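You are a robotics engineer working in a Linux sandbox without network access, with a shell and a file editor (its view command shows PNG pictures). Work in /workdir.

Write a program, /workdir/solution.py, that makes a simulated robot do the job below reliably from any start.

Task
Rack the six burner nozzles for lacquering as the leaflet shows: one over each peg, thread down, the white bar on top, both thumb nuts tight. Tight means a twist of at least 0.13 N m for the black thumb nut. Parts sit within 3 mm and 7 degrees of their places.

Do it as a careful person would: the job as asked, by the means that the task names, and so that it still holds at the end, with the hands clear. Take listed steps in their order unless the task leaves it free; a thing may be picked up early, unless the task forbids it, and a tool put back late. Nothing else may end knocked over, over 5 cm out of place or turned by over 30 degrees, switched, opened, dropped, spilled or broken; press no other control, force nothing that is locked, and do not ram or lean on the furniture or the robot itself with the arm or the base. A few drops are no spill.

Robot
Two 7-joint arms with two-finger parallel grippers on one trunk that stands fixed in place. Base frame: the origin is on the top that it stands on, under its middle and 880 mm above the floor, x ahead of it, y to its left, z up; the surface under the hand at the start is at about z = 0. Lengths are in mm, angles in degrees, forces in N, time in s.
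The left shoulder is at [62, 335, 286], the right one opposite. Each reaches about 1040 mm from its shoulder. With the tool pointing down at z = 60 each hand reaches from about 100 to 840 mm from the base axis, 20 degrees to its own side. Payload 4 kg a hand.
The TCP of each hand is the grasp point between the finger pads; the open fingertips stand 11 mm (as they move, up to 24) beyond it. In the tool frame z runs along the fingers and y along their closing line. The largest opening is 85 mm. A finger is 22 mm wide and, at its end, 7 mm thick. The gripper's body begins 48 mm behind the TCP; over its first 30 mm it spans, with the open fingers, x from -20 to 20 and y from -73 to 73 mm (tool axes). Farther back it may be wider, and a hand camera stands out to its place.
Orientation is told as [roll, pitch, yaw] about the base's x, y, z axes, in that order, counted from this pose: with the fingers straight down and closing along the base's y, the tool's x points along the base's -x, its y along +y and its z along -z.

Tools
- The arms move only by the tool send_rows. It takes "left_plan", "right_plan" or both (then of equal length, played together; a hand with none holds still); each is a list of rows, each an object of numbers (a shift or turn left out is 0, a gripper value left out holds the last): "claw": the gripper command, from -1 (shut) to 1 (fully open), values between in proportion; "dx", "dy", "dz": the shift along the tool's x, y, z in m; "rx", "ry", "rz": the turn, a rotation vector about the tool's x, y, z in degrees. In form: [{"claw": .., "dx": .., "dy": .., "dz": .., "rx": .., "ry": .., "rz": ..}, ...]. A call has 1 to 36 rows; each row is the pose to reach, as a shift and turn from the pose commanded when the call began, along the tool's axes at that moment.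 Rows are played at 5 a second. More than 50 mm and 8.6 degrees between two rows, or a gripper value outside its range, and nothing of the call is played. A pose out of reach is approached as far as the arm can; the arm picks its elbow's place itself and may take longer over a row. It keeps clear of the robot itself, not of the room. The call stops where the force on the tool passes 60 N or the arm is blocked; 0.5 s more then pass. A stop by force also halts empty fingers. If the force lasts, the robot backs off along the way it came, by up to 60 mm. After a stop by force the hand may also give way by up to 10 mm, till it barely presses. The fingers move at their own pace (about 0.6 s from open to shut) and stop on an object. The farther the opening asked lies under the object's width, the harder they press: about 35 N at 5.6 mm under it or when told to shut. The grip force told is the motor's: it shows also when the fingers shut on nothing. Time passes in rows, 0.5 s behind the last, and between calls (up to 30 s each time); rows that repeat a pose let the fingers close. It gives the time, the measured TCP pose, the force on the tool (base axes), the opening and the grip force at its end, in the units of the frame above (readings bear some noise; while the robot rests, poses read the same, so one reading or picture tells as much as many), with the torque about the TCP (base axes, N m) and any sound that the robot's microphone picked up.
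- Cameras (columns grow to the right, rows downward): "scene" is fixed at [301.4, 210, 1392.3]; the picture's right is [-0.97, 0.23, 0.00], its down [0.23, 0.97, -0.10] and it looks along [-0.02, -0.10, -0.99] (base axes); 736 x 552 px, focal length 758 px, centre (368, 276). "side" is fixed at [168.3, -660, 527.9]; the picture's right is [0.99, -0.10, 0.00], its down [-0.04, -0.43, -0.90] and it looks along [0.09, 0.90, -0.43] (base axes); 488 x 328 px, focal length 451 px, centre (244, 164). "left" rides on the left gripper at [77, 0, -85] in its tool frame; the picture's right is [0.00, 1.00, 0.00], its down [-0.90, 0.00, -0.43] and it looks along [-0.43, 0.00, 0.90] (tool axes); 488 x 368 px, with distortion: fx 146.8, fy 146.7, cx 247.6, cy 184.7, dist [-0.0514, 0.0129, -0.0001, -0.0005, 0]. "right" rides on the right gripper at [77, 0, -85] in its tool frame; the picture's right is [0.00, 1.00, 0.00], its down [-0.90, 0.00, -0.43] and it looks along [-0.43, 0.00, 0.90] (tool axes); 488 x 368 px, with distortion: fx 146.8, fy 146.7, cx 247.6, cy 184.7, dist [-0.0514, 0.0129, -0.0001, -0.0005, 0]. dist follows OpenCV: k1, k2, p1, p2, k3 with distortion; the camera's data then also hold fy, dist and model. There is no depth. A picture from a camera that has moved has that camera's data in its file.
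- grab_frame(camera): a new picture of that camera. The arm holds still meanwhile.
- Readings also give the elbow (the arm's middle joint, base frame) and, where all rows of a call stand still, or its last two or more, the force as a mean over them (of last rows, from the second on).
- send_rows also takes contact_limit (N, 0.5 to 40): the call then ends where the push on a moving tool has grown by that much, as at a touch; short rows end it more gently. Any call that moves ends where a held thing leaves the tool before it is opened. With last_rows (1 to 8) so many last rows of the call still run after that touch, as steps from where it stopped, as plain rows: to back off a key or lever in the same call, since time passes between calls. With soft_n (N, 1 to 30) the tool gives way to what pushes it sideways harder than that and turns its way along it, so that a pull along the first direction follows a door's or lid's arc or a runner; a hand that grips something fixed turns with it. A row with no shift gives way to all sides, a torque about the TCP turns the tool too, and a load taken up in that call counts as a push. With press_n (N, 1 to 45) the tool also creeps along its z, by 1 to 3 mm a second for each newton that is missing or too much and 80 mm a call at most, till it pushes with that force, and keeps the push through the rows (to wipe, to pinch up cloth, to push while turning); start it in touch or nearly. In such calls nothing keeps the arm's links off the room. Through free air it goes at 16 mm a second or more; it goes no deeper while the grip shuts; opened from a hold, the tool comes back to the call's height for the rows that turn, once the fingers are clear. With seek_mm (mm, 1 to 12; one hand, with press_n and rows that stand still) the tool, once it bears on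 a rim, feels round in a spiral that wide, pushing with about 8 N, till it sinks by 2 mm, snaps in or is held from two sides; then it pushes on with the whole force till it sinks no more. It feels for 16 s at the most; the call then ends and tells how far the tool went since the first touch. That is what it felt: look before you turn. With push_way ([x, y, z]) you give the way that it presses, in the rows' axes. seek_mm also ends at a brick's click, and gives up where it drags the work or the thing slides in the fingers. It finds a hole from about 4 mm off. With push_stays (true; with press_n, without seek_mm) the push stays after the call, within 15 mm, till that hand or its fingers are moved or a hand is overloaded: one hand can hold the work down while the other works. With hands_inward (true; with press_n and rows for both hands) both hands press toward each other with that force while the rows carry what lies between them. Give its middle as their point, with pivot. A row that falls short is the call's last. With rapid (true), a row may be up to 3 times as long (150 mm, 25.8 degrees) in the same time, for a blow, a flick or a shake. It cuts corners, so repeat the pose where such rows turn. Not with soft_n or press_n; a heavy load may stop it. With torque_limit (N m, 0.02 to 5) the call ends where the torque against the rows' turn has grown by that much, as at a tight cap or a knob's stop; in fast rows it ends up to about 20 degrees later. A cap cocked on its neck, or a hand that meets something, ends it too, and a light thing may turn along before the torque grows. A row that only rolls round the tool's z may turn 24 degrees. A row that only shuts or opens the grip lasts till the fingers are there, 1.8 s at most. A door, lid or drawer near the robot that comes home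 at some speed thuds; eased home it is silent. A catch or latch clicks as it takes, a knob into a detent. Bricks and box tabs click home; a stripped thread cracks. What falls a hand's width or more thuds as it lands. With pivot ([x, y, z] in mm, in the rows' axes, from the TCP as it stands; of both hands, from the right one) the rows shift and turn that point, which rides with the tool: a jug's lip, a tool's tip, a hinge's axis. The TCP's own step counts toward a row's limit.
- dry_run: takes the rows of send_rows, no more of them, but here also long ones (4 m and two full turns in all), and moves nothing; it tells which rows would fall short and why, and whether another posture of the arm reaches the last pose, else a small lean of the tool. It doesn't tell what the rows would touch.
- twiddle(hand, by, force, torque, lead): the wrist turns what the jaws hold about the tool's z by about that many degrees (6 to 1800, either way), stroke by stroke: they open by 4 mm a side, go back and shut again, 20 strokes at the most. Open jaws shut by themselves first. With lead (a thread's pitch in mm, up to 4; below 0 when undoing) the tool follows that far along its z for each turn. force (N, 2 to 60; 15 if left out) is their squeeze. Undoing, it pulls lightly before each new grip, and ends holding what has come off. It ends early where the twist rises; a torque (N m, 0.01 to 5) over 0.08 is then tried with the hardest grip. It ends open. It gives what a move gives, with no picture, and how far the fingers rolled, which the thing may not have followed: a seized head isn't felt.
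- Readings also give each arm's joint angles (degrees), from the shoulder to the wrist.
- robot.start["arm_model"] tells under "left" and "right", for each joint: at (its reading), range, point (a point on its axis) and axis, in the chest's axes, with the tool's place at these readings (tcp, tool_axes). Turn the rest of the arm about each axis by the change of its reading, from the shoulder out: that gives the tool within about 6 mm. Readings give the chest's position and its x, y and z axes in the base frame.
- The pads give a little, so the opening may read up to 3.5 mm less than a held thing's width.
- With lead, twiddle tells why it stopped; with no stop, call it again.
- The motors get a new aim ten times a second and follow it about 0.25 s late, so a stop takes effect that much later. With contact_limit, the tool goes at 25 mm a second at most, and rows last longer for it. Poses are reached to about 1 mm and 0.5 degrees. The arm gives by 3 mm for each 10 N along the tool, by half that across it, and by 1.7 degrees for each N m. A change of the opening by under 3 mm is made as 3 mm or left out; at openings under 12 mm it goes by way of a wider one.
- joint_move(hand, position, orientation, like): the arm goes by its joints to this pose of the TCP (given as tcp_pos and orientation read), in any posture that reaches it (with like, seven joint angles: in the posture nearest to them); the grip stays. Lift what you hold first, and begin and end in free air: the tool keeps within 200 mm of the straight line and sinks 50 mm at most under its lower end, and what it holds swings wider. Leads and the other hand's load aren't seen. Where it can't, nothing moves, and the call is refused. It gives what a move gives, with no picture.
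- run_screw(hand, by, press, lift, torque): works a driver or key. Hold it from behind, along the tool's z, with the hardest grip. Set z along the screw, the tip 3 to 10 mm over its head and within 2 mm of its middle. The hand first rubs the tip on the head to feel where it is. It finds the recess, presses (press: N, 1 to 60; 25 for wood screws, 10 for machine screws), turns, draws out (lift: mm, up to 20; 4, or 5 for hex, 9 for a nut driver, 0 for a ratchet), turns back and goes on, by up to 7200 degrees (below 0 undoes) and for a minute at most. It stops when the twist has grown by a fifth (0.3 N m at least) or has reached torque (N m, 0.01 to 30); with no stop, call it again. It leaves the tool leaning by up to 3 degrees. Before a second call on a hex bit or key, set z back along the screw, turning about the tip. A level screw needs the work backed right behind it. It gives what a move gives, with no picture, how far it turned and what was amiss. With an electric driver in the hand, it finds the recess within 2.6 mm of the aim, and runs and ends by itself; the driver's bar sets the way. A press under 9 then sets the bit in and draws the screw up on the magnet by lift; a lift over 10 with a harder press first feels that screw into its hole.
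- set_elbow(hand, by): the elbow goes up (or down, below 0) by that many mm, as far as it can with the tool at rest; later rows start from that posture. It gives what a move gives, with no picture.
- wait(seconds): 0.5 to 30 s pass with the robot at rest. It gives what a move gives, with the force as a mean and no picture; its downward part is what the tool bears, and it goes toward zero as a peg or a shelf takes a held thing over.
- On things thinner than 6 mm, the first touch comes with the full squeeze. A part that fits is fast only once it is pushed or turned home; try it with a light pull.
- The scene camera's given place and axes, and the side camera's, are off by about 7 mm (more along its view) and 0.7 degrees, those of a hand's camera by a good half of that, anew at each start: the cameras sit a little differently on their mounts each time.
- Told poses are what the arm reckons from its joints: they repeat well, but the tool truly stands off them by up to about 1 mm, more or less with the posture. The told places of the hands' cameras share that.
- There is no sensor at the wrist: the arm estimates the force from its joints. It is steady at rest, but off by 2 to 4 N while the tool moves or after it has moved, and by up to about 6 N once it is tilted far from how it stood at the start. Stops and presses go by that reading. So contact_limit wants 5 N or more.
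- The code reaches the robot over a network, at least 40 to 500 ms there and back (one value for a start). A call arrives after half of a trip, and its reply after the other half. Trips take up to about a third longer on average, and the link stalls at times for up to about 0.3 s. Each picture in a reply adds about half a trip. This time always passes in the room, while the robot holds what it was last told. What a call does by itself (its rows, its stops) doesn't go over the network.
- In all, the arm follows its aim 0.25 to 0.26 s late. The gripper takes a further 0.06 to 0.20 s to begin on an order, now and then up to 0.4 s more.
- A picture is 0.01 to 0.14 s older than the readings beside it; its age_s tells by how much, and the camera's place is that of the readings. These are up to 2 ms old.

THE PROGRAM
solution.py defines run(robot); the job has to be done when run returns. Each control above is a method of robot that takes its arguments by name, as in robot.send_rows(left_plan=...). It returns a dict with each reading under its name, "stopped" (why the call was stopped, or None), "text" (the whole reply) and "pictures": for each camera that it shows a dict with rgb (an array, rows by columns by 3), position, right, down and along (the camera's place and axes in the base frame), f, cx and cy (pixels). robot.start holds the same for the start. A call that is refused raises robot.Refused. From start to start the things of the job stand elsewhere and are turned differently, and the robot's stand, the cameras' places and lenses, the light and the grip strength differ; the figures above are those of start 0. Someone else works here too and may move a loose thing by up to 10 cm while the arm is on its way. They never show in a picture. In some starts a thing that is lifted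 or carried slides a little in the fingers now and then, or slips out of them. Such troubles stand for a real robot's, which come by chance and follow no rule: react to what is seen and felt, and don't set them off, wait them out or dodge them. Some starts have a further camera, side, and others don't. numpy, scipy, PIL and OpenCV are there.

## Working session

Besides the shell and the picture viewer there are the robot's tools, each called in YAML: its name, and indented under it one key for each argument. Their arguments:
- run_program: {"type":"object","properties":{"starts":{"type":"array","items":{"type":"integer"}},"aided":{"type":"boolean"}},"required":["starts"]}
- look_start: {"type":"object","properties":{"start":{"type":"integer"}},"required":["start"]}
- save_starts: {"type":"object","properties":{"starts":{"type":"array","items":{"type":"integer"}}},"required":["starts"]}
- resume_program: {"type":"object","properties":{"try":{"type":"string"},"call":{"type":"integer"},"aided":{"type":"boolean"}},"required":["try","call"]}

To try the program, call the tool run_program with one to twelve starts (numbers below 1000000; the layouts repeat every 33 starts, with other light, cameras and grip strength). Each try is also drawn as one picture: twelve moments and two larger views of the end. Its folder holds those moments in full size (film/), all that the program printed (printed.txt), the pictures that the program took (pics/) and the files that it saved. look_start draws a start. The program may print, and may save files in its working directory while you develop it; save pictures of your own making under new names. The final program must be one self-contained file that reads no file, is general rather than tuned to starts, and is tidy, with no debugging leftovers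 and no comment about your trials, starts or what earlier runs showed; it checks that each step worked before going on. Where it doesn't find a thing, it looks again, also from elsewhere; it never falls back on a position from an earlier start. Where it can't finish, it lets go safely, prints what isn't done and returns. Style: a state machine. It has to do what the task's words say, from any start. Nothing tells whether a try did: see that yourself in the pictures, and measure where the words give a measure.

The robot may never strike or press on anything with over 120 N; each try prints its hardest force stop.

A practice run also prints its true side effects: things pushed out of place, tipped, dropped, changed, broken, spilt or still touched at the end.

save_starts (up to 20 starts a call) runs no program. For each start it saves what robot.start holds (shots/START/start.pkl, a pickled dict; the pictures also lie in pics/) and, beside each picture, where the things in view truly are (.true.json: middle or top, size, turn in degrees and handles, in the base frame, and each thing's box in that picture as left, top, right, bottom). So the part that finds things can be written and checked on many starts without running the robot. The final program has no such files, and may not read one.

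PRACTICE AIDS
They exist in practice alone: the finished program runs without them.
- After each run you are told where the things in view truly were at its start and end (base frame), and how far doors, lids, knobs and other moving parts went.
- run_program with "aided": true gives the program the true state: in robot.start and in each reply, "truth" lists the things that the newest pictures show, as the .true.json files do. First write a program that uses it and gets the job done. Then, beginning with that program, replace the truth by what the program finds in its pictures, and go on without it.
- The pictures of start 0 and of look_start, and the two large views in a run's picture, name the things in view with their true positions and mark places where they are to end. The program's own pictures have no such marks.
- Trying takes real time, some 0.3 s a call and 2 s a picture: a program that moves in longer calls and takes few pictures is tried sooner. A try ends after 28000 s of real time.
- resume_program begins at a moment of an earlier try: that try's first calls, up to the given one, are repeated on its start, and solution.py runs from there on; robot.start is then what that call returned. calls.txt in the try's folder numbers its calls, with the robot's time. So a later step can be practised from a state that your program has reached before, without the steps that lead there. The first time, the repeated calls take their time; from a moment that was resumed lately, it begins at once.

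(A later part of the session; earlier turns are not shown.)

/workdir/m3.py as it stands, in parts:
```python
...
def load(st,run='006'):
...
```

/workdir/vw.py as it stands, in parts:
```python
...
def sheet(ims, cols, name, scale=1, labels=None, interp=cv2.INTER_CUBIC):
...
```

```bash
cd /workdir && ls && cat base.py cam.py
```

```text
base.py
cam.py
ex1.py
ex2.py
ex3.py
ex4.py
ex5.py
ex6.py
ex7.py
ex8.py
m1.py
m2.py
m3.py
m4.py
m5.py
m6.py
pics
runs
shots
solution.py
start0
tab.py
tab2.py
v
vw.py
import numpy as np, cv2, pickle, time
from scipy.spatial.transform import Rotation as Rot
np.set_printoptions(suppress=True,linewidth=200,precision=2)
R0 = np.diag([-1.0, 1.0, -1.0])
def R_of(o): return Rot.from_euler('xyz', o, degrees=True).as_matrix() @ R0
def rz(a): return Rot.from_euler('z', a, degrees=True).as_matrix()
def down(y): return rz(y)@R0
LOG=[]
class Arm:
    def __init__(s, robot, side):
        s.robot, s.side = robot, side; s.last = robot.start
        if side+'_tcp_pos' not in s.last: s.last=robot.wait(seconds=.5)
        s.reset()
    def reset(s): s.ap, s.aR, s.var, s.n = s.p, s.R, .3, 1
    def __getitem__(s,k): return np.array(s.last[s.side+'_'+k],float)
    @property
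    def p(s): return s['tcp_pos']
    @property
    def R(s): return R_of(s['orientation'])
    def go(s, p=None, R=None, w=None, step=40., turn=8., hold=0, **kw):
        p = s.ap if p is None else np.array(p, float); R = s.aR if R is None else R
        while True:
            d = s.aR.T @ (p - s.ap); rv = Rot.from_matrix(s.aR.T @ R).as_rotvec(degrees=True)
            n = int(max(1, np.ceil(np.linalg.norm(d)/step), np.ceil(np.linalg.norm(rv)/turn)))
            m = min(n, 36-hold); rows=[]
            for i in list(range(1, m+1))+[m]*hold:
                t=i/n; r=dict(dx=d[0]*t/1e3, dy=d[1]*t/1e3, dz=d[2]*t/1e3, rx=rv[0]*t, ry=rv[1]*t, rz=rv[2]*t)
                if w is not None: r['claw']=w/42.5-1
                rows.append({k:float(v) for k,v in r.items()})
            s.last = s.robot.send_rows(**{s.side+'_plan': rows}, **kw)
            s.ap=s.ap+s.aR@d*m/n; s.aR=s.aR@Rot.from_rotvec(rv*m/n,degrees=True).as_matrix()
            if s.last['stopped'] or 'press_n' in kw or np.linalg.norm(s.p-s.ap)>3: s.reset()
            else:
                if np.linalg.norm(d)>1.5:
                    s.var+=(np.linalg.norm(d)*.0015)**2; g=s.var/(s.var+.14); s.ap=s.ap+g*(s.p-s.ap); s.var*=1-g
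                if np.linalg.norm(rv)>1:
                    s.n=min(s.n+1,6); s.aR=s.aR@Rot.from_rotvec(Rot.from_matrix(s.aR.T@s.R).as_rotvec()/s.n).as_matrix()
            if m==n or s.last['stopped']: return s.last
    def show(s,tag=''):
        known=('clock','left_','right_','chest','right joints','left joints')
        ex=[l for l in s.last['text'].split('\n') if not l.startswith(known)]
        print(tag,s.p,s['orientation'],'w',s['gripper_width'],s['grasp_force'],'F',s['force'],'M',s['moment'],*[e[:200] for e in ex])
    def pic(s,tag='',cam=None):
        g=s.robot.grab_frame(camera=cam or s.side); LOG.append(dict(s.last,pictures=g['pictures'],tag=tag,truth=g.get('truth'))); return g
def things(r, name): return [t for t in r['truth'] if name in t['name']]
def near(g,name,p): 
    t=min(things(g,name),key=lambda t:np.linalg.norm(np.array(t['centre'])[:2]-p[:2]),default=None)
    return t and (t['centre'],t['yaw'],t['tilt'])
def run(robot):
    try: main(robot)
    finally: pickle.dump(LOG,open('log.pkl','wb'))
import numpy as np, cv2
from scipy.spatial.transform import Rotation as Rot
from scipy import ndimage as ndi, optimize as opt
class View:
    def __init__(s, pic, mount=None):
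        s.rgb=pic['rgb']; s.grey=s.rgb.astype(np.float32).mean(2)
        s.p0=np.array(pic['position'],float)
        u,_,vt=np.linalg.svd(np.column_stack([pic['right'],pic['down'],pic['along']])); s.R0=u@vt
        s.f=np.array([pic['f'],pic.get('fy',pic['f'])]); s.c=np.array([pic['cx'],pic['cy']]); s.dist=np.array(pic.get('dist',np.zeros(5)),float)
        s.set(np.zeros(6) if mount is None else mount)
    def set(s,m):
        s.p=s.p0+s.R0@m[:3]; s.R=s.R0@Rot.from_rotvec(m[3:6],degrees=True).as_matrix(); s.k=1+(m[6] if len(m)>6 else 0); s.dc=np.array(m[7:9]) if len(m)>8 else 0; return s
    def project(s,P):
        q=(np.asarray(P,float)-s.p)@s.R; z=np.maximum(q[...,2],1e-3); x=q[...,0]/z; y=q[...,1]/z
        k1,k2,p1,p2,k3=s.dist; r=x*x+y*y; g=1+r*(k1+r*(k2+r*k3))
        return np.stack([x*g+2*p1*x*y+p2*(r+2*x*x), y*g+p1*(r+2*y*y)+2*p2*x*y],-1)*s.f*s.k+s.c+s.dc
    def ray(s,uv):
        K=np.array([[s.f[0]*s.k,0,s.c[0]],[0,s.f[1]*s.k,s.c[1]],[0,0,1]])
        n=cv2.undistortPointsIter(np.array(uv,float).reshape(-1,1,2)-s.dc,K,s.dist,None,None,(3,50,1e-6)).reshape(-1,2)
        return np.c_[n,np.ones(len(n))]@s.R.T
    def onz(s,uv,z):
        d=s.ray(uv); return s.p+d*((z-s.p[2])/d[:,2:])
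    def at(s,uv,img=None):
        return ndi.map_coordinates(s.grey if img is None else img,[uv[...,1],uv[...,0]],order=1,cval=np.nan)
    def rect(s,o,ax,ay,nx,ny):
        g=np.array(o,float)+np.arange(nx)[None,:,None]*np.array(ax,float)+np.arange(ny)[:,None,None]*np.array(ay,float)
        uv=np.clip(s.project(g),-1e3,1e4).astype(np.float32); return cv2.remap(s.rgb,uv[...,0],uv[...,1],cv2.INTER_CUBIC)
def place(pose,P):
    P=np.asarray(P,float); c,s=np.cos(np.radians(pose[2])),np.sin(np.radians(pose[2]))
    return np.stack([pose[0]+c*P[...,0]-s*P[...,1],pose[1]+s*P[...,0]+c*P[...,1],P[...,2]],-1)
def outline(L,W,z,step=6):
    P=[];N=[]
    for sg in(-1,1):
        for x in np.arange(-L/2+4,L/2-3.9,step): P.append([x,sg*W/2,z]);N.append([0,sg,0])
        for y in np.linspace(-W/2+4,W/2-4,10): P.append([sg*L/2,y,z]);N.append([sg,0,0])
    return np.array(P),np.array(N,float)
def edges(v,pose,P,N,reach):
    uv=v.project(place(pose,P)); T=np.c_[-N[:,1],N[:,0],N[:,2]]
    t=v.project(place(pose,P+.5*T))-uv; n=np.c_[t[:,1],-t[:,0]]; n/=np.linalg.norm(n,axis=1)[:,None]
    n*=np.sign(((v.project(place(pose,P+.5*N))-uv)*n).sum(1))[:,None]
    s=np.arange(-reach-2,reach+2.01,.25); pr=v.at(uv[:,None]+s[None,:,None]*n[:,None])
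    g=-ndi.gaussian_filter1d(pr,3,axis=1,order=1)*4; ok=np.isfinite(pr).all(1); g=np.nan_to_num(g); g[:,:8]=g[:,-8:]=0
    i=np.clip(g.argmax(1),1,len(s)-2); k=np.arange(len(g)); a,b,c=g[k,i-1],g[k,i],g[k,i+1]
    d=s[i]+.25*.5*(a-c)/np.minimum(a-2*b+c,-1e-6); ok&=(b>8)&(uv[:,1]<200)
    return uv+d[:,None]*n,n,ok
```

```bash
cd /workdir && cat vw.py m3.py m4.py m5.py m6.py tab2.py; ls runs runs/*|head -120
```

```text
import cv2, numpy as np, pickle
def sheet(ims, cols, name, scale=1, labels=None, interp=cv2.INTER_CUBIC):
    ims=[cv2.resize(np.ascontiguousarray(i),None,fx=scale,fy=scale,interpolation=interp) for i in ims]
    h=max(i.shape[0] for i in ims); w=max(i.shape[1] for i in ims)
    rows=(len(ims)+cols-1)//cols
    out=np.zeros((rows*h,cols*w,3),np.uint8)
    for k,i in enumerate(ims):
        if i.ndim==2: i=np.dstack([i]*3)
        i=np.ascontiguousarray(np.clip(i,0,255).astype(np.uint8))
        if labels is not None: cv2.putText(i,str(labels[k]),(2,12),cv2.FONT_HERSHEY_SIMPLEX,0.42,(255,255,0),1,cv2.LINE_AA)
        out[k//cols*h:k//cols*h+i.shape[0],k%cols*w:k%cols*w+i.shape[1]]=i
    cv2.imwrite(f'/workdir/v/{name}.png',out[...,::-1])
from cam import *; from vw import *
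import sys
np.set_printoptions(suppress=True,linewidth=200)
def load(st,run='006'):
    D=pickle.load(open(f'runs/{run}_start{st}/log.pkl','rb')); L=[l for l in D['log'] if l['tag']!='scene']
    t=[t for t in D['start'] if 'rack' in t['name']][0]
    A=[View(l['pictures']['right']) for l in L]; V=[v for v,l in zip(A,L) if l['tag'] in('rack','over')]+A[8:10]
    x=np.r_[np.zeros(9),t['centre'][:2],t['yaw'],10,0]
    for reach in (9,5,3,2):
        P,N=outline(178,60,10)
        E=[edges(v.set(x[:9]),x[9:12],P,N,reach) for v in V]
        def res(x):
            return np.concatenate([(((v.set(x[:9]).project(place(x[9:12],P))-e)*n).sum(1)+x[13])[ok] for v,(e,n,ok) in zip(V,E)]+[x[:3]/10,x[3:6]/2,[x[6]*10,x[12]-10],x[7:9]])
        r=opt.least_squares(res,x,loss='soft_l1',f_scale=.2); x=r.x
    print(st,x.round(3),np.median(abs(r.fun)))
    for v in A: v.set(x[:9])
    return D,L,A,x
if __name__=='__main__':
  ims=[];im2=[]
  for st in (0,14,26):
    D,L,A,x=load(st)
    def stack(VV,o,s,nx,ny,cone):
        acc=0;W=0
        for v in VV:
            g=np.array(o,float)+np.arange(nx)[None,:,None]*np.array([0,-s,0])+np.arange(ny)[:,None,None]*np.array([-s,0,0])
            uv=v.project(g); t=np.linalg.norm(g[...,:2]-v.p[:2],axis=2)/(v.p[2]-o[2])
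            w=np.exp(-(t/cone)**2)*((uv[...,1]<200)&(uv[...,1]>1)&(abs(uv[...,0]-244)<242))+1e-30
            acc=acc+w[...,None]*v.rect(o,[0,-s,0],[-s,0,0],nx,ny); W=W+w
        return acc/W[...,None]
    S=[v for v,l in zip(A,L) if l['tag']=='survey']
    if st!=0: ims.append(stack(S,[540,200,34],.6,760,760,.8))
    b=[t for t in D['start'] if 'bar' in t['name']][0]['centre']
    im2.append(stack([v for v,l in zip(A,L) if l['tag']=='bar'],[b[0]+100,b[1]+80,26],.25,480,800,.8))
  sheet(ims,2,'a'); sheet(im2,3,'b')
from m3 import *
from tab2 import truth
import time
def grid(o,s,n,z): return np.array([o[0],o[1],z],float)+np.arange(n)[None,:,None]*np.array([0,-s,0])+np.arange(n)[:,None,None]*np.array([-s,0,0])
def warp(v,g,img):
    uv=np.clip(v.project(g),-1e3,1e4).astype(np.float32); t=np.linalg.norm(g[...,:2]-v.p[:2],axis=2)/(v.p[2]-g[...,2])
    ok=((uv[...,1]<200)&(uv[...,1]>2)&(abs(uv[...,0]-244)<241))
    return cv2.remap(img,uv[...,0],uv[...,1],cv2.INTER_LINEAR,borderMode=cv2.BORDER_REPLICATE),ok,t
ims=[]
for st in (0,14,26):
    D,L,A,x=load(st); S=[v for v,l in zip(A,L) if l['tag']=='survey']+[A[10],A[12]]
    t0=time.time()
    o=(540,220); n=310; s=1.5
    feats=[]
    for v in S:
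        lg=np.log(cv2.GaussianBlur(v.rgb.astype(np.float32),(0,0),.7)+25); feats.append(lg-np.median(lg[:200],axis=(0,1)))
    zs=np.arange(0,57,4); C=[]
    for z in zs:
        g=grid(o,s,n,z); W=[];I=[]
        for v,f in zip(S,feats):
            i,ok,t=warp(v,g,f); W.append(ok*np.exp(-(t/.9)**2)+1e-6); I.append(i)
        W=np.array(W,np.float32)[...,None];I=np.array(I); W/=W.sum(0); m=(W*I).sum(0); d=I-m
        lum=d.mean(-1); ch=d[...,0]-d[...,1]
        c=(W[...,0]*(np.minimum(abs(lum),.4)+2*abs(ch))).sum(0)
        C.append(cv2.GaussianBlur(c,(0,0),2.))
    C=np.array(C); H=zs[(C+zs[:,None,None]*.0008).argmin(0)]
    print(time.time()-t0)
    ims.append(cv2.applyColorMap((H*4.5).astype(np.uint8),cv2.COLORMAP_TURBO)[...,::-1])
    g=grid(o,1,465,34); yy,xx=np.mgrid[-9:10,-9:10]; r=np.hypot(xx,yy); a=np.arctan2(yy,xx)
    disc=(r<=3.7)/(r<=3.7).sum(); sec=[np.exp(-((r-6.6)/1.)**2)*np.exp(4*np.cos(a-k*np.pi/4)) for k in range(8)]
    sc=0;W=1e-3
    for v in S:
        i,ok,t=warp(v,g,v.grey); b=cv2.filter2D(i,-1,disc); rg=np.sort([cv2.filter2D(i,-1,k/k.sum()) for k in sec],0)[:4].mean(0)
        w=ndi.minimum_filter(ok,15)*np.exp(-(t/.8)**2); sc=sc+w*np.log((rg+10)/(b+10)); W=W+w
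    sc=sc/(W+.2)
    pk=np.argwhere((sc==ndi.maximum_filter(sc,13))&(sc>.1)); pk=sorted(pk,key=lambda p:-sc[tuple(p)])[:10]
    T=np.array([t['centre'][:2] for t in truth(st)('burner nozzle')])
    print([(round(float(sc[tuple(p)]),2),round(float(np.linalg.norm(T-g[tuple(p)][:2],axis=1).min()),1)) for p in pk])
sheet(ims,3,'a',1.6,interp=cv2.INTER_NEAREST)
exec(open('m4.py').read().split('ims=[]')[0])
ims=[];im2=[]
def clutter(v):
    lg=np.log(cv2.GaussianBlur(v.rgb.astype(np.float32),(0,0),.8)+15)
    red=lg[...,0]-lg[...,1]; lum=lg.mean(2)
    gr=np.hypot(*np.gradient(cv2.GaussianBlur(lum,(0,0),1.)))
    smooth=cv2.dilate(gr,np.ones((9,9)))[:200]<.02
    r0=np.median(red[:200][smooth]); l0=np.median(lum[:200][smooth])
    return np.dstack([np.clip((red-r0-.04)/.08,0,1),np.clip((lum-l0-.3)/.25,0,1),np.clip((gr-.05)/.08,0,1)]).astype(np.float32)
for st in (0,14,26):
    D,L,A,x=load(st); S=[v for v,l in zip(A,L) if l['tag']=='survey']+[A[10],A[12]]
    o=(540,220); n=310; s=1.5
    C=[clutter(v) for v in S]
    im2+=[S[7].rgb[:200],C[7][:200]*255,C[4][:200]*255]
    C=[cv2.morphologyEx(c.max(2),cv2.MORPH_CLOSE,cv2.getStructuringElement(cv2.MORPH_ELLIPSE,(7,7))) for c in C]
    H=0; solid=1
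    for z in range(3,60,6):
        g=grid(o,s,n,z); acc=0; W=0
        for v,c in zip(S,C):
            i,ok,t=warp(v,g,c); w=ok*(t<1.1); acc=acc+w*np.log(.25+.75*i)
        solid=np.minimum(solid,np.exp(acc)) if z>12 else np.exp(acc); H=H+6*solid
    ims.append(cv2.applyColorMap((H*4.2).astype(np.uint8),cv2.COLORMAP_TURBO)[...,::-1])
sheet(ims,3,'a',1.6,interp=cv2.INTER_NEAREST); sheet(im2,3,'b')
from m3 import *
from tab2 import truth
np.set_printoptions(precision=3)
def bore(v,c,r0):
    c=np.array(c,float); a=np.arange(24)*np.pi/12; d=np.c_[np.cos(a),np.sin(a),0*a]
    for it in range(3):
        s=np.arange(r0-3.5,r0+2.5,.1); uv=v.project(c+s[None,:,None]*d[:,None]); pr=v.at(uv)
        if not np.isfinite(pr).all() or uv[...,1].max()>205: return None
        g=ndi.gaussian_filter1d(pr,5,axis=1,order=1,mode='nearest'); g=np.maximum(g-.5*g.max(1)[:,None],0)+1e-9
        r=(g*s).sum(1)/g.sum(1); A=np.c_[d[:,:2],np.ones(24)]; w=np.ones(24)
        for k in range(4):
            x=np.linalg.lstsq(A*w[:,None],r*w,rcond=None)[0]; e=r-A@x; w=1/np.sqrt(1+(e/.3)**2)
        c[:2]+=x[:2]
    return c,x[2],np.median(abs(e))
for st in (0,14,26):
    D,L,A,x=load(st); T=np.array([t['centre'][:2] for t in truth(st)('burner nozzle')])
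    if st==0: A+=[View(l['pictures']['right'],x[:9]) for l in pickle.load(open('runs/004_start0/log.pkl','rb'))]
    obs=[];rr=[]
    for i,v in enumerate(A):
        for j,t in enumerate(T):
            if np.linalg.norm(t-v.p[:2])/(v.p[2]-34)>1.1: continue
            b=bore(v,[*t,34],5.2)
            if b and b[2]<.25 and np.linalg.norm(b[0][:2]-t)<3: obs.append((i,j,v.project(b[0]))); rr.append(b[1])
    print(len(obs),np.mean(rr),np.std(rr))
    for name,wf,wc in (('rigid',1e4,1e3),('f',1,1e3),('f+c',1,.1)):
        def res(y):
            return np.concatenate([A[i].set(y[:9]).project([*y[9+2*j:11+2*j],34])-uv for i,j,uv in obs]+[y[:3]/20,y[3:6]/2,[y[6]*wf],y[7:9]*wc])
        r=opt.least_squares(res,np.r_[np.zeros(9),T.ravel()],loss='soft_l1',f_scale=.3); print(name,r.x[:9],np.median(abs(r.fun)).round(3),(r.x[9:]-T.ravel()).round(1))
import json,pickle,numpy as np
from cam import place
np.set_printoptions(suppress=True,linewidth=200,precision=0)
def truth(i):
    th={}
    for c in ('scene','right','left','side'):
        for t in json.load(open(f'/workdir/shots/{i%33}/pics/000_{c}.true.json'))['things']: th[(t['name'],tuple(t['centre']))]=t
    return lambda n:[t for k,t in sorted(th.items()) if k[0]==n]
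def rel(t,p):
    a=np.radians(t['yaw']); d=np.array(p[:2])-t['centre'][:2]; return np.array([d@[np.cos(a),np.sin(a)],d@[-np.sin(a),np.cos(a)]])
if __name__=='__main__':
  NZ=[];NR=[]
  for i in range(33):
    g=truth(i); c=g('cleaner lid')[0]; b=g('white keeper bar')[0]; r=g('steel lacquering rack')[0]
    dist=lambda p:np.linalg.norm(np.maximum(abs(rel(c,p))-[132.5,82.5],0))
    st=place([*r['centre'][:2],r['yaw']],[[-78,0,0],[78,0,0]])
    corner=place([*c['centre'][:2],c['yaw']],[132.5,-82.5,0])
    NZ+=[rel(b,t['centre']) for t in g('burner nozzle')]; NR+=[rel(r,t['centre']) for t in g('burner nozzle')]
    print(i,'nut-cl',np.array([dist(t['centre']) for t in g('black thumb nut')]),'stud-cl %.0f'%dist(st[0]),'corner',rel(b,corner),c['yaw']+90-b['yaw'],'rack',rel(b,r['centre']),r['yaw']+90-b['yaw'],'stud-Lbase %.0f'%np.linalg.norm(st[0,:2]-[60,330]),'reach',np.array([np.linalg.norm(np.array(p[:2])-[60,-330]) for p in [st[0],b['centre']]+[t['centre'] for t in g('black thumb nut')]]),*[(rel(b,t['centre']),t['size']) for t in g('nozzle rack leaflet')])
  print(np.min(NZ,0),np.max(NZ,0))
runs:
003_start0
004_start0
005_start0
006_start0
006_start14
006_start26
007_start0
008_start0
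009_start0
010_start0
011_start0
012_start17
012_start18
012_start29
012_start9

runs/003_start0:
calls.txt
film.png
log.pkl
printed.txt
solution.py

runs/004_start0:
calls.txt
film.png
log.pkl
printed.txt
solution.py

runs/005_start0:
calls.txt
film
film.png
log.pkl
pics
printed.txt
solution.py

runs/006_start0:
calls.txt
film
film.png
log.pkl
pics
printed.txt
solution.py

runs/006_start14:
calls.txt
film
film.png
log.pkl
pics
printed.txt
solution.py

runs/006_start26:
calls.txt
film
film.png
log.pkl
pics
printed.txt
solution.py

runs/007_start0:
calls.txt
film
film.png
log.pkl
pics
printed.txt
solution.py

runs/008_start0:
calls.txt
film
film.png
log.pkl
pics
printed.txt
solution.py

runs/009_start0:
calls.txt
film
film.png
log.pkl
pics
printed.txt
solution.py

runs/010_start0:
calls.txt
film
film.png
log.pkl
pics
printed.txt
solution.py

runs/011_start0:
calls.txt
film
film.png
log.pkl
pics
printed.txt
solution.py

runs/012_start17:
calls.txt
film
film.png
log.pkl
pics
printed.txt
solution.py
```

View /workdir/start0/pics/000_scene.png

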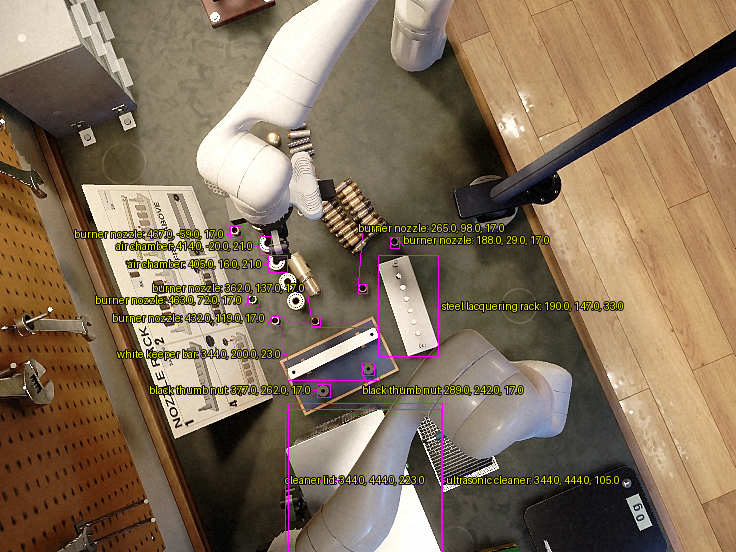

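View /workdir/start0/pics/000_right.png

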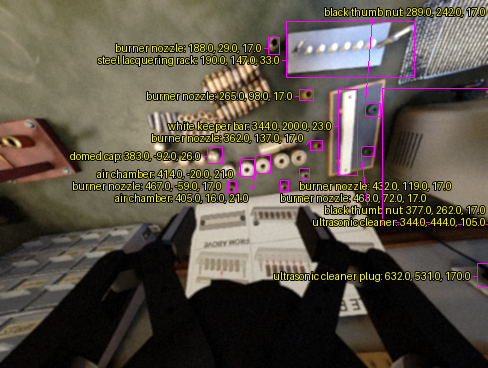

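```bash
cd /workdir && python tab2.py | cut -c1-150; cat ex5.py ex6.py | head -120
```

```text
0 nut-cl [59. 52.] stud-cl 125 corner [-39. 111.] -3.0 rack [-162.  -20.] -7.0 stud-Lbase 162 reach [568. 601. 616. 672.]
1 nut-cl [66. 55.] stud-cl 111 corner [-51. 120.] -7.0 rack [-164.   17.] -4.0 stud-Lbase 186 reach [567. 600. 604. 669.]
2 nut-cl [59. 68.] stud-cl 107 corner [-64. 110.] 6.0 rack [-142.  -32.] 6.0 stud-Lbase 205 reach [579. 580. 611. 647.]
3 nut-cl [57. 55.] stud-cl 108 corner [-51. 110.] -1.0 rack [-148.  -19.] -1.0 stud-Lbase 248 reach [510. 538. 553. 608.]
4 nut-cl [65. 65.] stud-cl 136 corner [-56. 118.] 0.0 rack [-157.  -29.] 11.0 stud-Lbase 284 reach [481. 504. 528. 573.] (array([ 218., -126.]), [420.
5 nut-cl [48. 49.] stud-cl 107 corner [-58. 102.] 0.0 rack [-152.  -29.] 0.0 stud-Lbase 177 reach [597. 616. 641. 685.]
6 nut-cl [50. 49.] stud-cl 109 corner [-61. 103.] 0.0 rack [-156.  -26.] 1.0 stud-Lbase 226 reach [508. 527. 550. 597.] (array([ 205., -168.]), [420.0
7 nut-cl [50. 50.] stud-cl 132 corner [-60. 103.] 0.0 rack [-158.  -47.] 8.0 stud-Lbase 200 reach [548. 609. 627. 680.]
8 nut-cl [50. 50.] stud-cl 93 corner [-60. 102.] 0.0 rack [-149.   -9.] -2.0 stud-Lbase 155 reach [628. 636. 656. 705.]
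9 nut-cl [49. 49.] stud-cl 107 corner [-58. 102.] 0.0 rack [-148.  -36.] -1.0 stud-Lbase 126 reach [680. 702. 728. 770.]
10 nut-cl [49. 49.] stud-cl 107 corner [-60. 102.] 0.0 rack [-152.  -30.] 0.0 stud-Lbase 270 reach [538. 563. 585. 632.]
11 nut-cl [49. 50.] stud-cl 115 corner [-58. 102.] 0.0 rack [-156.  -11.] 8.0 stud-Lbase 188 reach [564. 591. 608. 660.]
12 nut-cl [50. 49.] stud-cl 103 corner [-61. 103.] 0.0 rack [-165.  -13.] -6.0 stud-Lbase 232 reach [515. 517. 541. 586.]
13 nut-cl [66. 67.] stud-cl 98 corner [-58. 119.] 0.0 rack [-151.    8.] 0.0 stud-Lbase 248 reach [576. 554. 580. 623.] (array([ 214., -130.]), [420.0
14 nut-cl [50. 50.] stud-cl 125 corner [-61. 103.] 0.0 rack [-163.  -49.] -1.0 stud-Lbase 222 reach [540. 577. 602. 646.]
15 nut-cl [49. 49.] stud-cl 95 corner [-61. 103.] 0.0 rack [-148.  -25.] -4.0 stud-Lbase 155 reach [613. 622. 648. 691.]
16 nut-cl [50. 50.] stud-cl 94 corner [-61. 103.] 0.0 rack [-144.  -20.] 0.0 stud-Lbase 240 reach [623. 619. 647. 686.]
17 nut-cl [50. 53.] stud-cl 106 corner [-73. 103.] 2.0 rack [-168.  -20.] 0.0 stud-Lbase 137 reach [755. 770. 796. 839.]
18 nut-cl [49. 50.] stud-cl 131 corner [-59. 102.] 0.0 rack [-161.  -40.] 8.0 stud-Lbase 105 reach [702. 729. 758. 797.]
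19 nut-cl [50. 50.] stud-cl 131 corner [-61. 103.] 0.0 rack [-164.  -42.] 6.0 stud-Lbase 264 reach [505. 546. 568. 615.]
20 nut-cl [57. 54.] stud-cl 98 corner [-52. 110.] -1.0 rack [-148.    2.] -2.0 stud-Lbase 230 reach [564. 562. 582. 633.]
21 nut-cl [50. 50.] stud-cl 108 corner [-58. 102.] 0.0 rack [-152.  -29.] 0.0 stud-Lbase 203 reach [572. 612. 628. 682.]
22 nut-cl [62. 64.] stud-cl 108 corner [-59. 115.] 1.0 rack [-151.  -17.] 1.0 stud-Lbase 173 reach [591. 601. 625. 670.]
23 nut-cl [49. 50.] stud-cl 109 corner [-58. 102.] 0.0 rack [-153.  -29.] 0.0 stud-Lbase 212 reach [548. 586. 603. 656.]
24 nut-cl [51. 57.] stud-cl 107 corner [-50. 104.] 4.0 rack [-146.  -20.] 0.0 stud-Lbase 140 reach [612. 619. 645. 689.]
25 nut-cl [49. 49.] stud-cl 107 corner [-60. 102.] 0.0 rack [-151.  -31.] 0.0 stud-Lbase 280 reach [517. 540. 562. 608.]
26 nut-cl [47. 49.] stud-cl 131 corner [-40. 101.] 1.0 rack [-151.  -44.] 1.0 stud-Lbase 195 reach [543. 597. 613. 666.]
27 nut-cl [50. 48.] stud-cl 107 corner [-60. 102.] 0.0 rack [-151.  -28.] 2.0 stud-Lbase 191 reach [589. 606. 631. 675.]
28 nut-cl [56. 53.] stud-cl 96 corner [-59. 109.] -2.0 rack [-147.  -12.] -2.0 stud-Lbase 242 reach [503. 511. 531. 580.] (array([ 203., -186.]), [420
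29 nut-cl [46. 47.] stud-cl 101 corner [-56.  99.] 0.0 rack [-159.  -29.] -12.0 stud-Lbase 262 reach [562. 571. 599. 639.] (array([ 212., -168.]), [42
30 nut-cl [50. 49.] stud-cl 111 corner [-59. 102.] 0.0 rack [-156.  -35.] -2.0 stud-Lbase 196 reach [576. 610. 630. 679.]
31 nut-cl [49. 49.] stud-cl 107 corner [-59. 102.] 0.0 rack [-152.  -30.] 0.0 stud-Lbase 219 reach [556. 589. 607. 658.]
32 nut-cl [53. 54.] stud-cl 108 corner [-51. 106.] 1.0 rack [-143.  -28.] 1.0 stud-Lbase 175 reach [589. 620. 638. 689.]
[-251. -302.] [110.  -3.]
def main(robot):
    A=Arm(robot,'right'); B=Arm(robot,'left')
    B.go([B.p[0],B.p[1],380]); B.go([330,640,380],R_of([0,0,30]))
    rack=np.array([190.2,146.4,0]); ry=-85.2; u=rz(ry)@[1,0,0]; v=rz(ry)@[0,1,0]
    A.go([330,-250,230],down(-20),w=32); A.pic('hand','side')
    A.go([330,-250,230],down(-110)); A.pic('hand','side')
    bar=np.array([343.9,200.4,0])
    A.go(bar+[0,-20,150],down(12.5)); A.go(bar+[0,0,80]); A.pic('hover')
    A.go(bar+[0,0,42],step=10,contact_limit=10); A.show('open'); A.pic('open')
    A.go(w=0); A.show('grip'); A.pic('grip')
    A.go(bar+[0,0,110],step=20); g=A.pic('lift'); print(near(g,'keeper',A.p))
    A.go(rack+[0,0,110]); A.go(rack+[0,0,110],down(ry)); A.go(rack+[0,0,100]); A.go(rack+[0,0,92]); A.show('over'); g=A.pic('over'); print(near(g,'keeper',A.p))
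    A.go(rack+[0,0,62],step=2,contact_limit=8); A.show('in'); g=A.pic('in'); print(near(g,'keeper',A.p),near(g,'steel',A.p))
    if A.p[2]>72:
        A.go(hold=3,press_n=10,seek_mm=3); A.show('seek'); g=A.pic('seek'); print(near(g,'keeper',A.p),near(g,'steel',A.p))
    A.go(w=32); A.go(rack+[0,0,120]); g=A.pic('done'); print(near(g,'keeper',A.p),near(g,'steel',A.p))
    A.go([250,150,120],down(-180)); A.go([270,170,120],down(-261))
    for nut,sg in (([289,242,0],1),([377,262,0],-1)):
        nut=np.array(nut,float)
        A.go(nut+[0,-60,120],down(-261),w=32)
        A.go(nut+[0,-20,70]); A.pic('nuthover')
        A.go(nut+[0,0,70],contact_limit=8); A.show('side')
        A.go(nut+[0,0,39],step=5,contact_limit=8); A.show('open'); A.pic('open')
        A.go(w=0); A.show('grip'); A.pic('grip')
        A.go(nut+[0,0,70],step=5,contact_limit=8); A.show('up');A.go(nut+[0,-50,120]); g=A.pic('lift'); print(near(g,'thumb',A.p))
        q=rack+sg*78*u
        A.go(q+[0,0,120],down(-130)); A.go(q+[0,0,108]); A.go(q+[0,0,100]); A.show('over'); A.pic('over')
        A.go(q+[0,0,85],step=1,contact_limit=6); A.show('on'); g=A.pic('on'); print(near(g,'thumb',A.p))
        for k in range(5):
            A.last=robot.twiddle(hand='right',by=1080,force=15,torque=.2,lead=1); A.reset(); A.show('tw'); print(A.last['clock']); g=A.pic('tw'); print(near(g,'thumb',A.p),near(g,'steel',A.p))
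            if k==0: print({a:b for a,b in A.last.items() if not a.startswith(('left','right_','chest','text','truth'))})
            if A.last['stopped'] or A.p[2]<83: break
        A.go(w=32); A.go(A.p+[0,0,40]); A.go([250,150,125],down(-130));A.go([270,170,120],down(-261))
def main(robot):
    A=Arm(robot,'right'); A.show('start')
    p=A.ap.copy()
    def roll(a,dz=0,w=None,rate=24,**k):
        n=int(np.ceil(abs(a)/rate)); rows=[dict(claw=w/42.5-1)] if w is not None else []
        rows+=[dict(rz=a*i/n,dz=dz*i/n/1e3) for i in range(1,n+1)]
        A.last=robot.send_rows(right_plan=rows,**k); A.reset()
    roll(-150,w=32); A.show('back')
    for k in range(12):
        A.last=robot.send_rows(right_plan=[dict(claw=-1.)]); A.show('grip')
        y0=A['joint angles'][6]; o=A['orientation'][2]
        roll(290,.8,torque_limit=.1); A.show('roll'); g=A.pic('r'); print(A.last['clock'],near(g,'thumb',A.p),near(g,'steel',A.p),A['joint angles'])
        if A.last['stopped'] and near(g,'thumb',A.p)[0][2]<60: break
        roll(-((o-A['orientation'][2])%360),w=32)
    roll(-((o-A['orientation'][2])%360),w=32)
    A.last=robot.send_rows(right_plan=[dict(claw=-1.)]); A.show('grip')
    for k in range(16):
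        roll(8,rate=4); A.show('step'); g=A.pic('r'); print('    ',near(g,'thumb',A.p),near(g,'steel',A.p))
        if abs(near(g,'steel',A.p)[1]+85)>12: break
    A.go(w=32); A.show('open')
```

```bash
cd /workdir && python - <<'E'
from vw import *
for r in ('007','008'):
    L=pickle.load(open(f'runs/{r}_start0/log.pkl','rb'))
    print([(l['tag'],list(l['pictures'])[0][0]) for l in L])
L=pickle.load(open(f'runs/007_start0/log.pkl','rb'))
L=[l for l in L if 'right' in l['pictures']]
sheet([l['pictures']['right']['rgb'] for l in L[:6]],3,'a',1,[l['tag'] for l in L])
L=pickle.load(open(f'runs/008_start0/log.pkl','rb'))
L=[l for l in L if 'right' in l['pictures']]
sheet([l['pictures']['right']['rgb'][:300,60:430] for l in L[:12]],4,'b',1,[l['tag'] for l in L])
print(L[0]['truth'][:3])
E
```

```text
[('hover', 'r'), ('open', 'r'), ('grip', 'r'), ('lift', 'r'), ('over', 'r'), ('in', 'r'), ('done', 'r')]
[('hand', 's'), ('hand', 's'), ('hover', 'r'), ('open', 'r'), ('grip', 'r'), ('lift', 'r'), ('over', 'r'), ('in', 'r'), ('done', 'r'), ('nuthover', 'r'), ('open', 'r'), ('grip', 'r'), ('lift', 'r'), ('over', 'r'), ('on', 'r'), ('tw', 'r'), ('tw', 'r'), ('tw', 'r'), ('nuthover', 'r'), ('open', 'r'), ('grip', 'r'), ('lift', 'r'), ('over', 'r'), ('on', 'r'), ('tw', 'r'), ('tw', 'r')]
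[{'name': 'steel lacquering rack', 'centre': [190.0, 147.0, 33.0], 'size': [178.0, 60.0, 66.0], 'yaw': -85.0, 'tilt': 0, 'foot_top_z': [0.0, 66.0]}, {'name': 'burner nozzle', 'centre': [362.0, 137.0, 17.0], 'size': [16.0, 16.0, 34.0], 'yaw': -60.0, 'tilt': 0, 'foot_top_z': [0.0, 34.0]}, {'name': 'burner nozzle', 'centre': [265.0, 98.0, 17.0], 'size': [16.0, 16.0, 34.0], 'yaw': 28.0, 'tilt': 0, 'foot_top_z': [0.0, 34.0]}]
```

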